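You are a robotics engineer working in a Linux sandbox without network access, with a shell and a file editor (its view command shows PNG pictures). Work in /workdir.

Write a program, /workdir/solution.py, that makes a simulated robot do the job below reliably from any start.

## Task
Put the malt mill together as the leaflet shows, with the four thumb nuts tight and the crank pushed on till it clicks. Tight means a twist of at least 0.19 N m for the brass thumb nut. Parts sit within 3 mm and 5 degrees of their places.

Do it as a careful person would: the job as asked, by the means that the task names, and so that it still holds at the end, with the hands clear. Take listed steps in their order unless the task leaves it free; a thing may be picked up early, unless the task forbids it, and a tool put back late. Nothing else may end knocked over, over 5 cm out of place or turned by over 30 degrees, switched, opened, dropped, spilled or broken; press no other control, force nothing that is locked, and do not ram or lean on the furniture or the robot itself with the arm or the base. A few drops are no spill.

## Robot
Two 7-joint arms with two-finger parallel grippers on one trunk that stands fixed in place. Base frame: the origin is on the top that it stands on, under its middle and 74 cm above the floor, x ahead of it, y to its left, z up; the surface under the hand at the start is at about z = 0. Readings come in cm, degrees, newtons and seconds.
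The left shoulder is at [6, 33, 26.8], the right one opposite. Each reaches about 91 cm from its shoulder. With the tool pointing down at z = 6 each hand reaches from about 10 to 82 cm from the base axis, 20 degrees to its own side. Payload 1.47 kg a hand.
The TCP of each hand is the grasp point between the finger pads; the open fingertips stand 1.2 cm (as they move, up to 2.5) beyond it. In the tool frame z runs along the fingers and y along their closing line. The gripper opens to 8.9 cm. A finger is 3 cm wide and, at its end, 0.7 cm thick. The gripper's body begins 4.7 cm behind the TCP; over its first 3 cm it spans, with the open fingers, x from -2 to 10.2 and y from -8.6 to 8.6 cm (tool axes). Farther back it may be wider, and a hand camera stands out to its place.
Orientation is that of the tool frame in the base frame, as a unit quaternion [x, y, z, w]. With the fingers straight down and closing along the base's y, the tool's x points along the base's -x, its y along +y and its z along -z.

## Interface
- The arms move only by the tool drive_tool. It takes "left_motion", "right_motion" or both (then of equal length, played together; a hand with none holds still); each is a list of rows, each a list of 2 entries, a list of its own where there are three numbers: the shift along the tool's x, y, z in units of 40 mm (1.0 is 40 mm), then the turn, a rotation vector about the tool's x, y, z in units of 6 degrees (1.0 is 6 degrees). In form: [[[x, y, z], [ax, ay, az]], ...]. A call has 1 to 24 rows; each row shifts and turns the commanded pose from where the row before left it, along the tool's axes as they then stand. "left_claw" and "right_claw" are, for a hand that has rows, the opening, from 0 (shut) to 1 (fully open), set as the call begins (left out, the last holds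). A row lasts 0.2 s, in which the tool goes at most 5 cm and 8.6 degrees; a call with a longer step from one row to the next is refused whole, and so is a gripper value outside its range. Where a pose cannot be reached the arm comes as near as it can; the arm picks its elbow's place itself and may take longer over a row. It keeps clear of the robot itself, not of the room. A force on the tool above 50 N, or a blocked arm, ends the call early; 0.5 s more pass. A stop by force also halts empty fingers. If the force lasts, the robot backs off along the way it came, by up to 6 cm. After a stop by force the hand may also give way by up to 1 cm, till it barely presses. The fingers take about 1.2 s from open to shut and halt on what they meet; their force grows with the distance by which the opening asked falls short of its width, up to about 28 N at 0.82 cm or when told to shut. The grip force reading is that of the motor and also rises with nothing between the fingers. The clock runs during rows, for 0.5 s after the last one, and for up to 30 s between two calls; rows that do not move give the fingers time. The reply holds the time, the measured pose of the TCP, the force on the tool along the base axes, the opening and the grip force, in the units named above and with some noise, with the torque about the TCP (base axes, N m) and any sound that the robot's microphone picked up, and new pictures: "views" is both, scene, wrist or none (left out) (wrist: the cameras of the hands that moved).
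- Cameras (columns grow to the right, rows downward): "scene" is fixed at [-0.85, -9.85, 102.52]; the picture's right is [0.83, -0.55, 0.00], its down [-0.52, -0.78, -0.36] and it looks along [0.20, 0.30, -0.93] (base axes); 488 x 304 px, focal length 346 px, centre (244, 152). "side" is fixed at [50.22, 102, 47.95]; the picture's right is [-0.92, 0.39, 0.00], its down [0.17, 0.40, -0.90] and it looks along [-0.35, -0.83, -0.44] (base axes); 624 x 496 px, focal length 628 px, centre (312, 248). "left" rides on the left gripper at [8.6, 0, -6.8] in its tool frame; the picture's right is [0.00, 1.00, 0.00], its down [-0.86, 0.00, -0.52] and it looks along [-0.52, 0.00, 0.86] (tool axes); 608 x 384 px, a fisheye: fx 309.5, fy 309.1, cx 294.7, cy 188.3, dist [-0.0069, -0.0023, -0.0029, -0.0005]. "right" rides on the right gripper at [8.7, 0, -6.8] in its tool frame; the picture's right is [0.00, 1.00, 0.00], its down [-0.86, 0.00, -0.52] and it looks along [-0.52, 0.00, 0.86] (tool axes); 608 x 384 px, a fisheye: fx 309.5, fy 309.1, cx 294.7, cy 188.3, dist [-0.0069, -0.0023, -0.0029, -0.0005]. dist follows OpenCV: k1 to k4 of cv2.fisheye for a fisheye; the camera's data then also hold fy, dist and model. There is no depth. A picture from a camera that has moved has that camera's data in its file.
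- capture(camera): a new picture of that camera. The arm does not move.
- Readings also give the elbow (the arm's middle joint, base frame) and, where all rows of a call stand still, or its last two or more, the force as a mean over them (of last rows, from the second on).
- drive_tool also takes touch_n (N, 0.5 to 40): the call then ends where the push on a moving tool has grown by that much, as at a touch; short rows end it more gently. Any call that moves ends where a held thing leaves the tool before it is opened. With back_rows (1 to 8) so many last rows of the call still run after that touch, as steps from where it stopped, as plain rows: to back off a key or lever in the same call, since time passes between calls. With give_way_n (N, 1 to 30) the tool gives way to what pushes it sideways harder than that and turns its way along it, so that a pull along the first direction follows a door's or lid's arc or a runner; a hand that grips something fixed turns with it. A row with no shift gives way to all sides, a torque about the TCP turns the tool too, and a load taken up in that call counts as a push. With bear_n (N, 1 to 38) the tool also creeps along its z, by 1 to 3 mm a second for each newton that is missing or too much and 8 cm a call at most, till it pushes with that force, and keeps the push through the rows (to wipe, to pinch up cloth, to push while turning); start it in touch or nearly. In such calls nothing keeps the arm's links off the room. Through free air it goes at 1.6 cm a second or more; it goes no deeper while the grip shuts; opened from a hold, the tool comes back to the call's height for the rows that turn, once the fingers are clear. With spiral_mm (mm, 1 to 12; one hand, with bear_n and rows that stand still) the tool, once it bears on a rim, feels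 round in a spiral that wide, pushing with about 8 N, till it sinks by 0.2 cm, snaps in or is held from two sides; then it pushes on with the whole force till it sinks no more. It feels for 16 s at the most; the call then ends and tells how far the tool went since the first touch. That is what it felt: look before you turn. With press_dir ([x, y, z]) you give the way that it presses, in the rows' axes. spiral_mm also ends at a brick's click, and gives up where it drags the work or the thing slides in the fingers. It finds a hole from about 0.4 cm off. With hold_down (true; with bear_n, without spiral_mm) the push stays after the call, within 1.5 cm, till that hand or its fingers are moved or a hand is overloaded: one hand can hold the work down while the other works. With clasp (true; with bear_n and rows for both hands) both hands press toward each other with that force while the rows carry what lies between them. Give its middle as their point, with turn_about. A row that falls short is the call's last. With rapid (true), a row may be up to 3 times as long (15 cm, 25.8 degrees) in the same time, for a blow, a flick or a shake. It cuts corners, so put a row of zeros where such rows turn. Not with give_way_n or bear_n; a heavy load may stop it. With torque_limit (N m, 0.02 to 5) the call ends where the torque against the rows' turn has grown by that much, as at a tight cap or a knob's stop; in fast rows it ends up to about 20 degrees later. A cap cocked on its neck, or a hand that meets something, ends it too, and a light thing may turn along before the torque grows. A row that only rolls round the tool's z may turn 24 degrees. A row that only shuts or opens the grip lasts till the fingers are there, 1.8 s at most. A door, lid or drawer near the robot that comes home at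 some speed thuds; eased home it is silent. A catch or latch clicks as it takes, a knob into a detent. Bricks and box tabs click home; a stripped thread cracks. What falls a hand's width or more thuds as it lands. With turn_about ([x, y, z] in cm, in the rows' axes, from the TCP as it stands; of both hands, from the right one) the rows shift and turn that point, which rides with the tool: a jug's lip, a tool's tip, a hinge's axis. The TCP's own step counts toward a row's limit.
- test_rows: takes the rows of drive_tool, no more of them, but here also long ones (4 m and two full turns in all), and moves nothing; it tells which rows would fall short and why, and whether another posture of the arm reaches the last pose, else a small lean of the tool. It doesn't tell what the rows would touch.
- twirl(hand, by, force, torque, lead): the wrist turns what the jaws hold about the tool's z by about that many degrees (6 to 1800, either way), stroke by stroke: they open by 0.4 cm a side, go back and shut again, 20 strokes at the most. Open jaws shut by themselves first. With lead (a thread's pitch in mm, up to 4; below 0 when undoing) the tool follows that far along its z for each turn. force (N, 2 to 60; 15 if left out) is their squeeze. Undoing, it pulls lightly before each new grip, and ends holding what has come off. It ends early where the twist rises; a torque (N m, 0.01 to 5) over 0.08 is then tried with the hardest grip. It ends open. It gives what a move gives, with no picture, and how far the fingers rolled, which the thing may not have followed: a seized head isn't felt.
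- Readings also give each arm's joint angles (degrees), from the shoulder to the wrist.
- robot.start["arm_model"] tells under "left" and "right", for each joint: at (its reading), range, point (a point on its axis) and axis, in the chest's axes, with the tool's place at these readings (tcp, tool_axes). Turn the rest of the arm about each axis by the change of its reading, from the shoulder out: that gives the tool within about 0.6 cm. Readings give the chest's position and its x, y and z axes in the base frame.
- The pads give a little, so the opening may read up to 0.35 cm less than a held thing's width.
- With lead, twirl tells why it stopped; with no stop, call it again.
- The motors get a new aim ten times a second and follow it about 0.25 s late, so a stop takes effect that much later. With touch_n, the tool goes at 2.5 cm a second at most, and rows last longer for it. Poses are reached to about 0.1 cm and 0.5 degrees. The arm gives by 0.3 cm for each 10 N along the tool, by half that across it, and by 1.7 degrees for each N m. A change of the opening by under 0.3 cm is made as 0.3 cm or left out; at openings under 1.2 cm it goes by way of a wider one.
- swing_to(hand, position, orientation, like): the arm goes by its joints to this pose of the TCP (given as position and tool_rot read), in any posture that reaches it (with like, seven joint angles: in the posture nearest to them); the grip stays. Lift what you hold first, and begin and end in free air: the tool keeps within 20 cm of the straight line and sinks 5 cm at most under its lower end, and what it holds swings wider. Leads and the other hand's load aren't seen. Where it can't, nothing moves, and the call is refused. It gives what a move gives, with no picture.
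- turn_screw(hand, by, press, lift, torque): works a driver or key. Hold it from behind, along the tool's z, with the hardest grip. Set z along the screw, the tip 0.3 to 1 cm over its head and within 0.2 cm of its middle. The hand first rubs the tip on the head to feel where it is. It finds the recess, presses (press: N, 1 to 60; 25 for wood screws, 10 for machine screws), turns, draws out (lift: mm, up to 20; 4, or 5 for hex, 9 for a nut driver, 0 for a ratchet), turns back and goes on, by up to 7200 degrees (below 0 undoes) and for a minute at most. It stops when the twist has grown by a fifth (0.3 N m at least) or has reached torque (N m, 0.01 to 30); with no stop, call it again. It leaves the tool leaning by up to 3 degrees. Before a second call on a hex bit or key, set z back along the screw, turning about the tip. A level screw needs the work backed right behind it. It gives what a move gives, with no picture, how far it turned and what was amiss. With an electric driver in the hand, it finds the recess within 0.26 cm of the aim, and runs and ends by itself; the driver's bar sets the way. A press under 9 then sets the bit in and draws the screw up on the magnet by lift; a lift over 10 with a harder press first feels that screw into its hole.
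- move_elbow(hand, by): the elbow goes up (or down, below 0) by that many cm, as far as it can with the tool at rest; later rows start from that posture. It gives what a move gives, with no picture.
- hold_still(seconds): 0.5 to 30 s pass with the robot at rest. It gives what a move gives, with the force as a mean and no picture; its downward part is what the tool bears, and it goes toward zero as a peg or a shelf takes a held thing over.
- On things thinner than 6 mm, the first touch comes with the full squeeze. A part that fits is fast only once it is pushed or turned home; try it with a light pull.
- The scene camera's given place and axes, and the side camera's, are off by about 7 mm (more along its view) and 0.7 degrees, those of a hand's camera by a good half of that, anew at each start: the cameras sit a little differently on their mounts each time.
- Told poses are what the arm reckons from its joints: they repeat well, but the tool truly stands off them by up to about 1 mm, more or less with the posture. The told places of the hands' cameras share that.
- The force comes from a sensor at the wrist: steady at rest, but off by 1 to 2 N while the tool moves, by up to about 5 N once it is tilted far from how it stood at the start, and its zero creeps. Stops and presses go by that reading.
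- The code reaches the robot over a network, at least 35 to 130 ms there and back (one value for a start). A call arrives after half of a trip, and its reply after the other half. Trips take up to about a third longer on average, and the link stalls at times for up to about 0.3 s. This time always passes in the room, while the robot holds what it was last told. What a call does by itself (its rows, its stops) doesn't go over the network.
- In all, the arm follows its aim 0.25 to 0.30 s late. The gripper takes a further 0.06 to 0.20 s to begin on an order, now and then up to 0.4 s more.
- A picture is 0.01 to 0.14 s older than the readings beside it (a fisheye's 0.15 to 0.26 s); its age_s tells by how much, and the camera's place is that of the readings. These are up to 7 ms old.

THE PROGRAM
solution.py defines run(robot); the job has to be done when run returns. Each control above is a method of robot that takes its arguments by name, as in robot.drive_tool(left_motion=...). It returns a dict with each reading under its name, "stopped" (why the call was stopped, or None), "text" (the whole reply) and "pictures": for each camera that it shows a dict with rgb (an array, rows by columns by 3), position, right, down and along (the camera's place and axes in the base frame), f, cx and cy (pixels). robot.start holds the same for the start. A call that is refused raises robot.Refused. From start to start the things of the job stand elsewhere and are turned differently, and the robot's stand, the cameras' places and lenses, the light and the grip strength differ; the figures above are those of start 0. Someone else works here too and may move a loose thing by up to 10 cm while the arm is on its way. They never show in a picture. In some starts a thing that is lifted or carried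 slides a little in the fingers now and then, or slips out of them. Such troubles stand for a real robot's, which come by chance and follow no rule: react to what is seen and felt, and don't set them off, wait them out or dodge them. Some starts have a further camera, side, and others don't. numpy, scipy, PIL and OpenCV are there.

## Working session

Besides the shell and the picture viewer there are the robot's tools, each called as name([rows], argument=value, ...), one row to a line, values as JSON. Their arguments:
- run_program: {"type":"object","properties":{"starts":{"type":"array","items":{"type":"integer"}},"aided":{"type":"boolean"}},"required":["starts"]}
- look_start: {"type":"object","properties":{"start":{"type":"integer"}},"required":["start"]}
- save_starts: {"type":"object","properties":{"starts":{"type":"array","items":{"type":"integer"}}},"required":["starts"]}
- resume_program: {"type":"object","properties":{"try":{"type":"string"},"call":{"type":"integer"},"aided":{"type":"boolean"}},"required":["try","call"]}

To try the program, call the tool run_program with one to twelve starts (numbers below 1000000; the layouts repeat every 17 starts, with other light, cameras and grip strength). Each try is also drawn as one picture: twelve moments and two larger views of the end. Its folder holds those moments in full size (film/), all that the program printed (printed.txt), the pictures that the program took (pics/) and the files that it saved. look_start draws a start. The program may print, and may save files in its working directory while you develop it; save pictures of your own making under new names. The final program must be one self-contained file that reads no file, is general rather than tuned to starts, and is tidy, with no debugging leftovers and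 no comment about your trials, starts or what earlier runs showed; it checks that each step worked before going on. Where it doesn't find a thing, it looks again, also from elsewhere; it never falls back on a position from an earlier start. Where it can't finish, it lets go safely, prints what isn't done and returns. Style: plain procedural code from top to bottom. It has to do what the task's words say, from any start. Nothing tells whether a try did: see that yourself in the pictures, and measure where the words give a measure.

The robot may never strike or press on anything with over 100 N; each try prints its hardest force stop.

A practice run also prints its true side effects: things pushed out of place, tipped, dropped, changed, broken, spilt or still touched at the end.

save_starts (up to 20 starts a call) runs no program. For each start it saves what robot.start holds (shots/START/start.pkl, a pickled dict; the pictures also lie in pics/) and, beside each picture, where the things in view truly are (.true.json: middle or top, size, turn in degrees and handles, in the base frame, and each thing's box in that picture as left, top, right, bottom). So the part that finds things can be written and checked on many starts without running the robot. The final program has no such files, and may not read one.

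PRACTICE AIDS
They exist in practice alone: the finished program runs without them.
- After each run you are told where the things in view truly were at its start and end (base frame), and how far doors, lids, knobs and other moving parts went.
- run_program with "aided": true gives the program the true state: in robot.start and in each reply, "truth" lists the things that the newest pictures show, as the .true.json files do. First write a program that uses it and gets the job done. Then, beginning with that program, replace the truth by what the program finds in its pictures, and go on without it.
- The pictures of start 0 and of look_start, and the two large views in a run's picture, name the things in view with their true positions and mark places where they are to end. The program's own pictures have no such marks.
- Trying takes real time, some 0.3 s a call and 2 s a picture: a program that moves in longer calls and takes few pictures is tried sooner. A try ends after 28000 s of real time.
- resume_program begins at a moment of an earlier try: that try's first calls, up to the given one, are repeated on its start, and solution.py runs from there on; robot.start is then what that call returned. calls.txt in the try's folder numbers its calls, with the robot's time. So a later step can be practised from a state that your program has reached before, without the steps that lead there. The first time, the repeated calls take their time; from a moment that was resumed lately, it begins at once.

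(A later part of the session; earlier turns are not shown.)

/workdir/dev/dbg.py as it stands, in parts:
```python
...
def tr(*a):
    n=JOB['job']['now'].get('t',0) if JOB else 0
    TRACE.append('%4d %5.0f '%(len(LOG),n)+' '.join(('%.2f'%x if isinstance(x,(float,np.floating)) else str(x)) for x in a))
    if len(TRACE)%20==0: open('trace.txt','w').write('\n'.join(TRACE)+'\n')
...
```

```bash
cd /workdir; ls runs | tail -n 5; cut -c1-190 runs/018_start106/trace.txt | sed 's/stopped in row \([0-9]*\) (\([a-z]*\) hand): the force on the tool changed by as much as was asked.*F /touch r\1 F /' | head -n 190
```

```text
017_start12
018_start102
018_start103
018_start106
018_start111
   0     0 STEP survey 
  24    55   belief frame 0.76
  24    55   find survey leaflet [49.53 22.08]
  24    55   find survey hopper [34.31 55.24]
  24    55   find survey drive [18.04 -9.33]
  24    55   find survey idler [24.92 -8.14]
  24    55   find survey cradle [21.42 -8.81]
  24    55   find survey crank [31.71 -4.58]
  24    55   find survey block [20.88 38.35] [ 6.44 19.65]
  24    55   find survey bar [36.94 36.06] [42.45 10.  ]
  24    55   find survey nut [51.87 -3.79] [44.25 26.49] [15.02 25.25] [12.6   5.08]
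  24    55   label 8.26
  24    55   mount [-0.04 -0.38  0.03  0.03  0.03 -0.13] [ 0.28  0.22 -0.56 -0.17  0.22 -0.14] mat end 61.75
  24    55 STEP set_up_frame 
  24    55   plan plan_relocation frame [28.51 20.12] ('right', 5, 'pitch 0', array([28., 15.])) 0.2s
  28    80   match reach_for frame 0.83 394 [28.53 20.13  0.11] -92.7
  31    84   match reach_for frame 0.76 357 [28.53 20.14  0.13] -92.7
  33    87   took frame right 1.59 27.80
  50   107   match relocate frame 0.85 394 [27.97 15.03  0.06] -49.5
  50   107 STEP mount_part block
  50   107   plan plan_fitting block [20.87 38.37] ('right', 41, 'pitch 15', array([24.1, 19.6])) 0.6s
  50   107   plan plan_fitting block [ 6.44 19.65] ('right', 21, 'pitch 15', array([24.1, 19.6])) 0.6s
  51   109   path right 3 0.1s
  55   119   match reach_for block 0.84 177 [ 6.46 19.68  0.05] 37.8
  58   123   match reach_for block 0.78 173 [ 6.44 19.7   0.03] 37.7
  60   126   took block right 1.59 27.70
  61   128   path right 3 0.7s
  65   138   search block 0.84 [-0.03  0.04 -0.06 -0.08 -0.08 -0.07]
  65   138   match sight_frame frame 0.82 280 [28.02 15.07  0.03] -49.6
  67   141   search block 0.84 [-0.04  0.04 -0.06 -0.1  -0.12 -0.1 ]
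  67   141   match sight_frame frame 0.83 288 [28.04 15.06  0.05] -49.7
  69   146   inserted [-0.07  0.08  0.02  0.5   0.26  0.1 ] F [0.41 0.17 2.2 ] T [0.16, -0.28, -0.02]
  72   150   match mount_part block 0.79 212 off [-6.09  0.    8.76  0.22  0.75  0.31]
  72   150 STEP mount_part block
  72   150   plan plan_fitting block [20.87 38.37] ('right', 38, 'pitch 15', array([31.9, 10.5])) 0.6s
  76   159   match reach_for block 0.92 152 [20.93 38.31  0.06] -155.1
  79   162   match reach_for block 0.79 150 [21.   38.29  0.07] -155.1
  81   166   took block right 1.59 27.90
  85   172   search block 0.79 [-0.06  0.05  0.01  0.09 -0.09 -0.19]
  85   172   match sight_frame frame 0.87 419 [27.97 15.05  0.1 ] -49.5
  87   175   search block 0.79 [-0.05  0.06  0.01  0.13 -0.1  -0.31]
  87   175   match sight_frame frame 0.87 434 [28.   15.07  0.11] -49.6
  89   180   STOP touch r18 F [2.7, -2.7, -2.1] T [-0.03, -0.06, -0.07]
  89   180   inserted [-0.04  0.   -0.09 -0.02  0.13  0.29] F [ 3.8   0.3  -2.12] T [-0.03, -0.06, -0.07]
  92   185   match mount_part block 0.73 141 off [   6.05    0.01    8.64    0.03   -0.19 -179.7 ]
  92   185 STEP mount_part idler
  92   185   plan plan_fitting idler [24.92 -8.15] ('left', 17, 'pitch 0', array([29.1, 16.1])) 0.2s
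  98   197   match reach_for idler 0.68 154 [24.93 -8.21  2.24] 99.9
 101   200   match reach_for idler 0.64 150 [24.91 -8.23  2.26] 99.8
 103   204   took idler left 2.92 27.70
 107   209   search idler 0.67 [ 0.05  0.01 -0.15 -0.03  0.16  0.04]
 107   209   match sight_frame frame 0.74 437 [27.88 15.13  0.02] -49.4
 109   212   search idler 0.66 [ 0.08  0.   -0.18 -0.04  0.43 -0.01]
 109   212   match sight_frame frame 0.71 424 [27.94 15.08  0.04] -49.5
 111   217   STOP touch r13 F [0.1, -0.1, -5.1] T [-0.06, -0.05, 0.02]
 111   217   inserted [-0.01  0.01  0.13 -0.33  0.02  0.08] F [ 0.11  0.03 -5.1 ] T [-0.06, -0.05, 0.02]
 114   221   match mount_part idler 0.68 154 off [  -0.08    1.62   11.06    0.19   -0.01 -179.76]
 114   221 STEP mount_part drive
 114   221   plan plan_fitting drive [18.02 -9.35] ('left', 8, 'pitch 0', array([26.7, 14.1])) 0.1s
 115   222   path left 3 0.0s
 119   226   match reach_for drive 0.70 154 [18.01 -9.37  2.26] -80.4
 122   230   match reach_for drive 0.65 147 [18.01 -9.48  2.27] -80.4
 124   233   took drive left 2.92 28.00
 125   235   path left 3 0.0s
 129   240   search drive 0.72 [-0.1   0.01 -0.05  0.03  0.82 -0.07]
 129   240   match sight_frame frame 0.67 625 [27.93 15.04  0.08] -49.6
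 131   243   search drive 0.65 [-0.1   0.01 -0.04  0.1   0.75 -0.07]
 131   243   match sight_frame frame 0.64 491 [27.98 14.98  0.05] -49.6
 133   248   STOP touch r14 F [-0.6, 0.1, -4.1] T [-0.12, 0.06, -0.09]
 133   248   inserted [ 0.04 -0.02  0.07  0.02 -0.13  0.02] F [-0.5  -0.38 -4.1 ] T [-0.12, 0.06, -0.09]
 136   251   match mount_part drive 0.69 130 off [ 0.06 -1.59 10.96 52.1   0.17 -0.02]
 136   251 STEP mount_part bar
 136   251   plan plan_fitting bar [36.95 36.09] ('left', 22, 'pitch 15', array([24. , 19.6])) 0.6s
 136   251   plan plan_fitting bar [42.48 10.  ] ('right', 20, 'pitch 0', array([24. , 19.6])) 0.6s
 142   262   match reach_for bar 0.70 191 [42.52  9.91  0.06] 149.4
 145   266   match reach_for bar 0.76 150 [42.53  9.9   0.08] 149.3
 147   269   took bar right 1.59 28.20
 151   274   search bar 0.76 [-0.09  0.04  0.02  0.04 -0.41 -0.13]
 151   274   match sight_frame frame 0.68 562 [28.08 15.08  0.04] -49.3
 153   277   search bar 0.78 [-0.08  0.04  0.03 -0.03 -0.58 -0.16]
 153   277   match sight_frame frame 0.69 556 [28.13 15.08  0.07] -49.5
 155   281   inserted [ 0.05  0.09  0.96  0.24 -0.27 -0.13] F [-1.49 -0.05 -0.1 ] T [-0.02, 0.03, 0.06]
 158   285   match mount_part bar 0.79 183 off [ -6.02  -0.02  11.03  -0.82   0.17 179.9 ]
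 158   285 STEP press_bar (-6.0, 0)
 161   291   STOP touch r14 F [0.0, 0.5, 0.7] T [-0.04, -0.02, 0.0]
 161   291   pressed z -0.01
 162   292 STEP mount_part bar
 162   292   plan plan_fitting bar [36.95 36.09] ('left', 16, 'pitch 0', array([31.9, 10.5])) 0.4s
 167   300   match reach_for bar 0.88 152 [36.93 36.    0.  ] 134.2
 170   304   match reach_for bar 0.80 149 [36.93 36.02 -0.01] 134.2
 172   307   took bar left 1.59 28.20
 173   309   path left 3 0.0s
 177   314   search bar 0.77 [ 0.03  0.02  0.02  0.   -0.47  0.01]
 177   314   match sight_frame frame 0.70 637 [27.96 15.18  0.04] -49.2
 179   317   search bar 0.73 [ 0.01  0.02  0.03  0.08 -0.47 -0.08]
 179   317   match sight_frame frame 0.70 599 [27.88 15.15  0.02] -49.2
 181   320   inserted [-0.04  0.03  1.04 -0.2   0.27 -0.2 ] F [ 2.44 -0.39 -0.8 ] T [-0.06, -0.06, -0.08]
 184   324   match mount_part bar 0.73 182 off [  6.05   0.01  11.02   0.88  -1.06 179.63]
 184   324 STEP press_bar (6.0, 0)
 187   330   STOP touch r14 F [-0.7, 0.3, 0.9] T [-0.01, -0.03, 0.0]
 187   330   pressed z -0.01
 188   331 STEP mount_part nut
 188   331   plan plan_fitting nut [51.9  -3.79] ('right', 14, 'pitch 0', array([20.3, 16.5])) 0.5s
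 188   331   plan plan_fitting nut [44.27 26.5 ] ('left', 20, 'pitch 0', array([20.3, 16.5])) 0.5s
 188   331   plan plan_fitting nut [15.   25.26] None 0.1s
 188   331   plan plan_fitting nut [12.57  5.07] ('right', 10, 'pitch 0', array([20.3, 16.5])) 0.6s
 194   343   match reach_for nut 0.72 66 [12.6   5.02 -0.02] -119.1
 197   347   match reach_for nut 0.72 65 [12.6   5.01 -0.01] -118.2
 199   350   took nut right 2.52 28.10
 203   355   search nut 0.83 [-0.14  0.03  0.05  0.02  0.77  0.01]
 203   355   match sight_frame frame 0.72 938 [28.03 15.15  0.13] -49.4
 205   358   search nut 0.85 [-0.16  0.03  0.07  0.05  0.95  0.01]
 205   358   match sight_frame frame 0.70 912 [28.05 15.14  0.15] -49.4
 207   361   STOP touch r5 F [-0.4, -0.6, 0.1] T [-0.06, -0.04, 0.0]
 209   363   search nut 0.85 [-0.15  0.04  0.05  0.06  0.86  0.01]
 209   363   match sight_frame frame 0.71 918 [28.02 15.15  0.13] -49.4
 211   365   search nut 0.80 [-0.14  0.04  0.05  0.03  0.62  0.02]
 211   365   match sight_frame frame 0.69 909 [28.04 15.15  0.17] -49.4
 213   368   STOP touch r5 F [-0.1, -0.7, -0.4] T [-0.11, 0.02, 0.01]
 215   370   search nut 0.82 [-0.13  0.03  0.05  0.03  0.59  0.03]
 215   370   match sight_frame frame 0.70 920 [28.07 15.15  0.16] -49.4
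 217   372   search nut 0.80 [-0.14  0.03  0.06  0.05  0.56  0.03]
 217   372   match sight_frame frame 0.70 916 [28.05 15.12  0.14] -49.4
 219   375   STOP touch r5 F [-0.1, -0.6, 0.4] T [-0.07, 0.0, 0.01]
 220   376 PRINT Mishap: the nut does not go onto its seat
 226   387   plan plan_fitting nut [51.9  -3.79] ('right', 15, 'pitch 0', array([20.5, 16.5])) 0.4s
 226   387   plan plan_fitting nut [44.27 26.5 ] ('left', 25, 'pitch 0', array([20.5, 16.5])) 0.4s
 226   387   plan plan_fitting nut [15.   25.26] None 0.1s
 226   387   plan plan_fitting nut [12.6   5.01] ('right', 7, 'pitch 0', array([20.5, 16.5])) 0.5s
 229   391   match reach_for nut 0.79 66 [12.64  5.21 -0.  ] -117.8
 232   395   match reach_for nut 0.78 65 [12.65  5.2   0.  ] -117.1
 234   398   took nut right 2.52 27.50
 235   399   path right 3 0.0s
 239   404   search nut 0.83 [-0.13  0.03  0.06 -0.02  1.32  0.01]
 239   404   match sight_frame frame 0.74 939 [28.04 15.11  0.13] -49.5
 241   407   search nut 0.83 [-0.15  0.03  0.08 -0.05  1.33  0.02]
 241   407   match sight_frame frame 0.69 906 [28.01 15.14  0.14] -49.5
 243   410   STOP touch r5 F [-0.6, -0.8, 0.2] T [-0.01, -0.03, 0.0]
 245   412   search nut 0.86 [-0.14  0.03  0.07 -0.03  0.94  0.02]
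 245   412   match sight_frame frame 0.70 916 [28.04 15.12  0.15] -49.4
 247   414   search nut 0.84 [-0.14  0.03  0.08 -0.03  0.69  0.03]
 247   414   match sight_frame frame 0.71 907 [28.04 15.12  0.16] -49.5
 249   417   STOP touch r5 F [-0.1, -0.8, 0.0] T [-0.01, -0.01, 0.0]
 251   419   search nut 0.86 [-0.14  0.03  0.08 -0.01  0.7   0.04]
 251   419   match sight_frame frame 0.71 919 [28.05 15.13  0.14] -49.4
 253   421   search nut 0.84 [-0.14  0.03  0.08 -0.    0.78  0.04]
 253   421   match sight_frame frame 0.69 910 [28.07 15.14  0.16] -49.5
 255   424   STOP touch r5 F [-0.4, -0.8, 0.3] T [-0.03, -0.02, -0.01]
 256   425 PRINT Mishap: the nut does not go onto its seat
 262   436   plan plan_fitting nut [51.9  -3.79] ('right', 15, 'pitch 0', array([20.5, 16.5])) 0.6s
 262   436   plan plan_fitting nut [44.27 26.5 ] ('left', 25, 'pitch 0', array([20.5, 16.5])) 0.5s
 262   436   plan plan_fitting nut [15.   25.26] None 0.1s
 262   436   plan plan_fitting nut [12.65  5.2 ] ('right', 7, 'pitch 0', array([20.5, 16.5])) 0.5s
 265   440   match reach_for nut 0.79 66 [12.66  5.38  0.01] -116.9
 268   444   match reach_for nut 0.75 65 [12.67  5.36  0.02] -116.5
 270   447   took nut right 2.48 27.90
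 271   448   path right 3 0.0s
 275   453   search nut 0.81 [-0.12  0.03  0.04  0.02  1.21  0.01]
 275   453   match sight_frame frame 0.73 939 [28.04 15.12  0.12] -49.4
 277   456   search nut 0.79 [-0.12  0.03  0.04  0.    1.15  0.01]
 277   456   match sight_frame frame 0.70 904 [27.96 15.07  0.12] -49.4
 279   459   STOP touch r5 F [-0.3, -0.8, -0.1] T [0.0, -0.02, 0.0]
 281   461   search nut 0.83 [-0.12  0.03  0.05  0.03  0.98  0.02]
 281   461   match sight_frame frame 0.71 909 [28.05 15.12  0.14] -49.5
 283   464   search nut 0.83 [-0.13  0.03  0.06  0.04  1.11  0.03]
 283   464   match sight_frame frame 0.70 909 [28.03 15.14  0.14] -49.4
 285   466   STOP touch r5 F [-0.4, -0.9, -0.1] T [-0.04, 0.0, 0.0]
 287   468   search nut 0.82 [-0.12  0.03  0.05  0.06  0.88  0.04]
 287   468   match sight_frame frame 0.69 913 [28.03 15.15  0.13] -49.5
 289   471   search nut 0.83 [-0.13  0.03  0.06  0.09  1.12  0.04]
 289   471   match sight_frame frame 0.70 909 [28.05 15.12  0.14] -49.4
 291   474   STOP touch r5 F [0.0, -0.8, 0.1] T [-0.01, 0.01, 0.0]
 292   475 PRINT Mishap: the nut does not go onto its seat
 298   486   plan plan_fitting nut [51.9  -3.79] ('right', 14, 'pitch 0', array([20.5, 16.5])) 0.4s
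 298   486   plan plan_fitting nut [44.27 26.5 ] ('left', 25, 'pitch 0', array([20.5, 16.5])) 0.5s
 298   486   plan plan_fitting nut [15.   25.26] None 0.1s
 298   486   plan plan_fitting nut [12.67  5.36] ('right', 7, 'pitch 0', array([20.5, 16.5])) 0.7s
 301   490   match reach_for nut 0.74 66 [12.74  5.56  0.03] -116.0
 304   494   match reach_for nut 0.74 65 [12.74  5.55  0.02] -115.1
 306   497   took nut right 2.48 27.90
 307   498   path right 3 0.0s
 311   503   search nut 0.77 [-0.2   0.03  0.17  0.01  0.85  0.  ]
 311   503   match sight_frame frame 0.73 935 [28.06 15.13  0.12] -49.4
 313   506   search nut 0.79 [-0.23  0.03  0.19  0.03  0.83  0.01]
 313   506   match sight_frame frame 0.69 922 [28.07 15.14  0.16] -49.4
 315   508   STOP touch r5 F [0.2, -0.4, 0.4] T [0.02, 0.01, -0.01]
 317   510   search nut 0.77 [-0.22  0.03  0.18  0.04  0.79  0.02]
 317   510   match sight_frame frame 0.71 925 [28.06 15.15  0.11] -49.4
 319   513   search nut 0.78 [-0.22  0.03  0.18  0.03  0.76  0.02]
 319   513   match sight_frame frame 0.70 915 [28.05 15.13  0.12] -49.4
```

```bash
cd /workdir; cat > dev/tr.sh <<'E'
# tr.sh run from to [grep -v pattern]
awk -v a=$2 -v b=$3 '$1>=a && $1<=b' /workdir/runs/$1/trace.txt | sed 's/stopped in row \([0-9]*\) (\([a-z]*\) hand): the force on the tool changed by as much as was asked.*F /touch r\1 F /; s/  */ /g' | grep -v "${4:-xxxx}" | cut -c1-210
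E
bash dev/tr.sh 018_start111 335 365 "plan\|path"; echo; bash dev/tr.sh 018_start111 400 621 "plan\|path" | head -n 150
```

```text
 335 529 PRINT Mishap: the nut does not go onto its seat
 344 544 match reach_for nut 0.77 66 [ 12.99 -16.47 0.01] 91.5
 347 548 match reach_for nut 0.68 66 [ 12.98 -16.47 0.02] 92.0
 349 551 took nut left 2.51 27.80
 351 553 STOP stopped (left hand): the held thing left the tool; the commanded pose is now the measured one F [0.6, 0.2, 0.2] T [0.0, 0.09, 0.02]
 351 553 PRINT Mishap: the left arm was stopped on its way
 355 558 find seek nut [ 17.14 -13.53]
 358 564 match reach_for nut 0.65 58 [ 17.32 -13.52 -0.01] 150.0
 361 568 match reach_for nut 0.38 66 [ 17.33 -13.53 -0.06] 151.1
 361 568 PRINT Mishap: the nut is not where it was

 400 623 match reach_for nut 0.46 66 [16.1 0.43 -0.08] -178.5
 402 626 took nut left 2.55 28.10
 406 632 search nut 0.69 [-0.6 0.03 0.63 -0.07 2.82 -0.03]
 406 632 match sight_frame frame 0.68 929 [28.98 16.92 0.08] -57.8
 408 635 search nut 0.67 [-0.61 0.03 0.64 -0.1 2.9 -0.03]
 408 635 match sight_frame frame 0.69 927 [29.03 16.95 0.08] -57.8
 410 638 STOP touch r7 F [0.1, 0.2, -0.1] T [0.01, 0.07, 0.01]
 410 638 inserted [ 0.07 -0.04 0.37 -0.12 -0.61 -0.17] F [-0.12 0.19 -0.1 ] T [0.01, 0.07, 0.01]
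 413 641 match mount_part nut 0.44 66 off [ -6.08 4.78 13.33 0.03 0.15 -89.98]
 413 641 STEP tighten (-6.0, -4.8)
 417 652 match sight_frame frame 0.66 1153 [29.01 17.05 -0.01] -57.8
 419 659 roll 258 F [-2.7, -0.1, 0.6] T [0.05, -0.05, 0.02] q7 114.30 z 15.83 gap 2.55
 422 669 roll 258 F [-2.6, 0.5, 0.3] T [0.11, 0.03, 0.02] q7 117.70 z 15.84 gap 2.55
 425 677 roll 258 F [1.0, -2.3, 1.0] T [-0.04, -0.01, 0.02] q7 118.10 z 15.77 gap 2.51
 428 686 roll 258 F [-1.4, -2.8, 3.0] T [-0.02, 0.0, 0.02] q7 117.60 z 15.86 gap 2.47
 431 696 roll 258 F [0.2, -3.3, 3.5] T [0.03, -0.01, 0.02] q7 118.30 z 15.91 gap 2.47
 434 705 roll 258 F [2.8, 1.5, 0.8] T [0.0, 0.0, 0.03] q7 118.50 z 15.85 gap 2.55
 437 715 roll 258 F [-2.8, -1.3, 2.6] T [0.02, -0.02, 0.01] q7 117.20 z 15.84 gap 2.58
 440 724 roll 258 F [-0.4, -0.7, 2.7] T [0.01, -0.01, 0.0] q7 118.20 z 15.81 gap 2.58
 443 731 STOP stopped in row 7 (right hand): the torque grew by the amount asked; the commanded pose is now the measured one F [-0.1, 0.1, 0.9] T [0.05, 0.01, -0.07]
 443 731 roll 258 F [-0.1, 0.1, 0.9] T [0.05, 0.01, -0.07] q7 -42.90 z 15.82 gap 2.55
 446 752 STOP the twist at the wrist rose to the torque asked for F [0.2, 0.0, 0.2] T [0.02, 0.01, 0.0]
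 446 752 text: fingers rolled: 57.0
 446 752 text: strokes: 2
 447 753 STEP tighten (6.0, 4.8)
 450 757 match sight_frame frame 0.62 874 [28.97 16.94 0.04] -57.6
 452 764 roll 258 F [0.3, 0.1, 0.7] T [0.02, 0.01, 0.02] q7 109.40 z 15.80 gap 2.43
 455 773 roll 258 F [0.0, -0.1, 0.4] T [-0.01, -0.02, 0.03] q7 117.40 z 15.83 gap 2.47
 458 782 roll 258 F [0.6, -1.1, 2.8] T [0.0, 0.04, 0.0] q7 117.80 z 15.85 gap 2.47
 461 790 roll 258 F [0.1, 0.3, 0.3] T [0.06, 0.01, -0.01] q7 117.70 z 15.84 gap 2.55
 464 798 roll 258 F [-0.5, 2.1, 0.5] T [0.18, -0.14, 0.03] q7 117.70 z 15.86 gap 2.55
 467 807 roll 258 F [-1.2, -0.3, 2.9] T [0.04, 0.01, 0.03] q7 118.40 z 15.92 gap 2.58
 470 815 roll 258 F [0.1, 2.8, 1.1] T [0.04, 0.02, 0.03] q7 116.90 z 15.84 gap 2.55
 473 824 roll 258 F [-3.2, 0.1, 1.4] T [0.1, 0.02, 0.03] q7 118.70 z 15.87 gap 2.51
 476 832 STOP stopped in row 7 (right hand): the torque grew by the amount asked; the commanded pose is now the measured one F [0.2, 0.5, 0.9] T [0.06, -0.03, -0.03]
 476 832 roll 258 F [0.2, 0.5, 0.9] T [0.06, -0.03, -0.03] q7 -43.70 z 15.95 gap 2.47
 479 850 STOP the twist at the wrist rose to the torque asked for F [0.1, 0.0, 0.3] T [0.03, 0.01, 0.0]
 479 850 text: fingers rolled: 47.0
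 479 850 text: strokes: 2
 480 852 STEP tighten (6.0, -4.8)
 485 864 match sight_frame frame 0.67 633 [28.97 16.93 0.02] -57.9
 487 872 roll 258 F [-1.5, 3.3, 1.1] T [-0.1, 0.06, 0.04] q7 -111.40 z 15.87 gap 2.55
 490 881 roll 258 F [2.4, 2.2, 0.8] T [-0.04, 0.03, 0.04] q7 -117.30 z 15.79 gap 2.55
 493 889 roll 258 F [3.1, 2.3, 0.2] T [-0.02, 0.04, 0.04] q7 -118.00 z 15.83 gap 2.47
 496 898 roll 258 F [1.5, 2.4, 2.1] T [0.02, 0.03, 0.03] q7 -117.40 z 15.93 gap 2.47
 499 909 roll 258 F [-2.0, 3.8, 2.4] T [-0.12, 0.01, 0.04] q7 -118.70 z 15.86 gap 2.47
 502 919 roll 258 F [3.5, 1.7, 0.0] T [0.07, 0.01, 0.05] q7 -118.10 z 15.81 gap 2.55
 505 930 roll 258 F [3.5, 2.9, 0.3] T [-0.11, 0.04, 0.05] q7 -117.50 z 15.77 gap 2.58
 508 939 roll 258 F [2.4, 2.5, 0.0] T [-0.13, 0.05, 0.06] q7 -118.30 z 15.85 gap 2.58
 511 947 STOP stopped in row 8 (left hand): the torque grew by the amount asked; the commanded pose is now the measured one F [0.7, 1.6, 0.7] T [-0.15, 0.09, -0.02]
 511 947 roll 258 F [0.7, 1.6, 0.7] T [-0.15, 0.09, -0.02] q7 23.70 z 15.93 gap 2.47
 514 963 STOP the twist at the wrist rose to the torque asked for F [0.5, 1.0, -0.1] T [-0.12, 0.09, 0.04]
 514 963 text: fingers rolled: 10.0
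 514 963 text: strokes: 2
 515 964 STEP tighten (-6.0, 4.8)
 518 968 match sight_frame frame 0.68 998 [29.1 16.75 -0.06] -57.9
 520 976 roll 258 F [0.3, 7.9, 2.0] T [0.03, 0.08, 0.04] q7 -86.80 z 15.68 gap 2.58
 523 986 roll 258 F [-0.9, 6.0, 3.8] T [-0.08, 0.11, 0.03] q7 -113.70 z 15.81 gap 2.47
 526 996 roll 258 F [-0.4, 5.6, 3.1] T [0.02, 0.13, 0.04] q7 -117.30 z 15.83 gap 2.47
 529 1006 roll 258 F [0.1, 5.0, 2.7] T [-0.06, 0.04, 0.05] q7 -118.20 z 15.79 gap 2.47
 532 1016 roll 258 F [0.1, 6.2, 3.5] T [-0.02, 0.13, 0.04] q7 -118.50 z 15.73 gap 2.47
 535 1026 roll 258 F [2.5, 7.7, 1.2] T [0.01, 0.07, 0.02] q7 -118.80 z 15.72 gap 2.47
 538 1036 roll 258 F [-2.1, 4.9, 4.7] T [-0.15, 0.16, 0.04] q7 -118.50 z 15.77 gap 2.47
 541 1044 STOP stopped in row 6 (left hand): the torque grew by the amount asked; the commanded pose is now the measured one F [0.0, 1.5, 0.6] T [-0.15, 0.09, 0.02]
 541 1044 roll 258 F [0.0, 1.5, 0.6] T [-0.15, 0.09, 0.02] q7 50.10 z 15.82 gap 2.47
 544 1089 text: fingers rolled: 720.0
 544 1089 text: strokes: 5
 545 1090 PRINT Mishap: a nut has not come tight
 548 1095 match sight_frame frame 0.66 993 [29.09 16.75 -0.05] -58.0
 550 1102 roll 258 F [1.1, 5.1, 1.6] T [-0.05, 0.04, 0.04] q7 -109.30 z 15.84 gap 2.58
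 553 1112 roll 258 F [-1.1, 4.5, 2.6] T [0.01, 0.14, 0.04] q7 -116.60 z 15.77 gap 2.55
 556 1122 roll 258 F [-0.1, 6.3, 1.9] T [-0.02, 0.09, 0.03] q7 -117.90 z 15.76 gap 2.47
 559 1131 roll 258 F [-1.8, 4.2, 4.6] T [0.0, 0.18, 0.05] q7 -118.10 z 15.82 gap 2.47
 562 1141 roll 258 F [-0.6, 5.8, 4.1] T [-0.02, 0.1, 0.03] q7 -117.40 z 15.81 gap 2.47
 565 1150 roll 258 F [1.2, 5.8, 1.6] T [-0.01, 0.1, 0.02] q7 -118.50 z 15.77 gap 2.47
 568 1161 roll 258 F [-0.7, 6.3, 3.9] T [0.02, 0.06, 0.06] q7 -117.70 z 15.74 gap 2.47
 571 1169 STOP stopped in row 9 (left hand): the torque grew by the amount asked; the commanded pose is now the measured one F [0.1, 1.4, 0.4] T [-0.17, 0.08, 0.02]
 571 1169 roll 258 F [0.1, 1.4, 0.4] T [-0.17, 0.08, 0.02] q7 -5.80 z 15.75 gap 2.47
 574 1221 text: fingers rolled: 720.0
 574 1221 text: strokes: 5
 575 1222 PRINT Mishap: a nut has not come tight
 578 1227 match sight_frame frame 0.69 967 [29.11 16.72 -0.06] -57.8
 580 1235 roll 258 F [0.4, 9.0, 2.0] T [0.01, 0.02, 0.04] q7 -108.70 z 15.73 gap 2.47
 583 1244 STOP stopped in row 12 (left hand): the torque grew by the amount asked; the commanded pose is now the measured one F [0.7, 1.6, 0.1] T [-0.13, 0.01, 0.02]
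 583 1244 roll 258 F [0.7, 1.6, 0.1] T [-0.13, 0.01, 0.02] q7 -65.60 z 15.75 gap 2.47
 586 1290 text: fingers rolled: 720.0
 586 1290 text: strokes: 5
 587 1292 PRINT Mishap: a nut has not come tight
 590 1296 match sight_frame frame 0.68 958 [29.1 16.72 -0.04] -57.9
 592 1303 STOP stopped in row 9 (left hand): the torque grew by the amount asked; the commanded pose is now the measured one F [-0.1, 1.3, 0.9] T [-0.08, 0.04, 0.02]
 592 1303 roll 258 F [-0.1, 1.3, 0.9] T [-0.08, 0.04, 0.02] q7 -2.40 z 15.89 gap 2.55
 595 1348 text: fingers rolled: 720.0
 595 1348 text: strokes: 5
 596 1350 PRINT Mishap: a nut has not come tight
 599 1354 match sight_frame frame 0.68 969 [29.1 16.76 -0.05] -57.9
 601 1360 STOP stopped in row 10 (left hand): the torque grew by the amount asked; the commanded pose is now the measured one F [0.4, 1.4, 0.6] T [-0.16, 0.11, 0.02]
 601 1360 roll 258 F [0.4, 1.4, 0.6] T [-0.16, 0.11, 0.02] q7 -26.20 z 15.87 gap 2.55
 604 1406 text: fingers rolled: 720.0
 604 1406 text: strokes: 5
 605 1407 PRINT Mishap: a nut has not come tight
 608 1412 match sight_frame frame 0.66 964 [29.1 16.76 -0.07] -58.0
 610 1420 roll 258 F [0.4, 8.8, 2.1] T [0.07, -0.02, 0.04] q7 -109.90 z 15.81 gap 2.47
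 613 1429 roll 258 F [-0.9, 7.0, 4.8] T [-0.05, 0.06, 0.01] q7 -116.10 z 15.81 gap 2.47
 616 1437 STOP stopped in row 7 (left hand): the torque grew by the amount asked; the commanded pose is now the measured one F [-0.1, 1.4, 0.5] T [-0.17, 0.06, 0.02]
 616 1437 roll 258 F [-0.1, 1.4, 0.5] T [-0.17, 0.06, 0.02] q7 23.80 z 15.84 gap 2.47
 619 1482 text: fingers rolled: 720.0
 619 1482 text: strokes: 5
 620 1484 PRINT Mishap: a nut has not come tight
 621 1487 PRINT Not done: nut tightened, hopper, crank
```

```bash
cd /workdir && ls && wc -l src/*.py
```

```text
dev
fake
pics
runs
shots
solution.py
src
start0
v
  190 src/a_geometry.py
  103 src/b_parts.py
  124 src/c_arm.py
  232 src/d_motion.py
  190 src/e_sight.py
  274 src/f_find.py
  295 src/g_handle.py
  225 src/h_build.py
 1633 total
```

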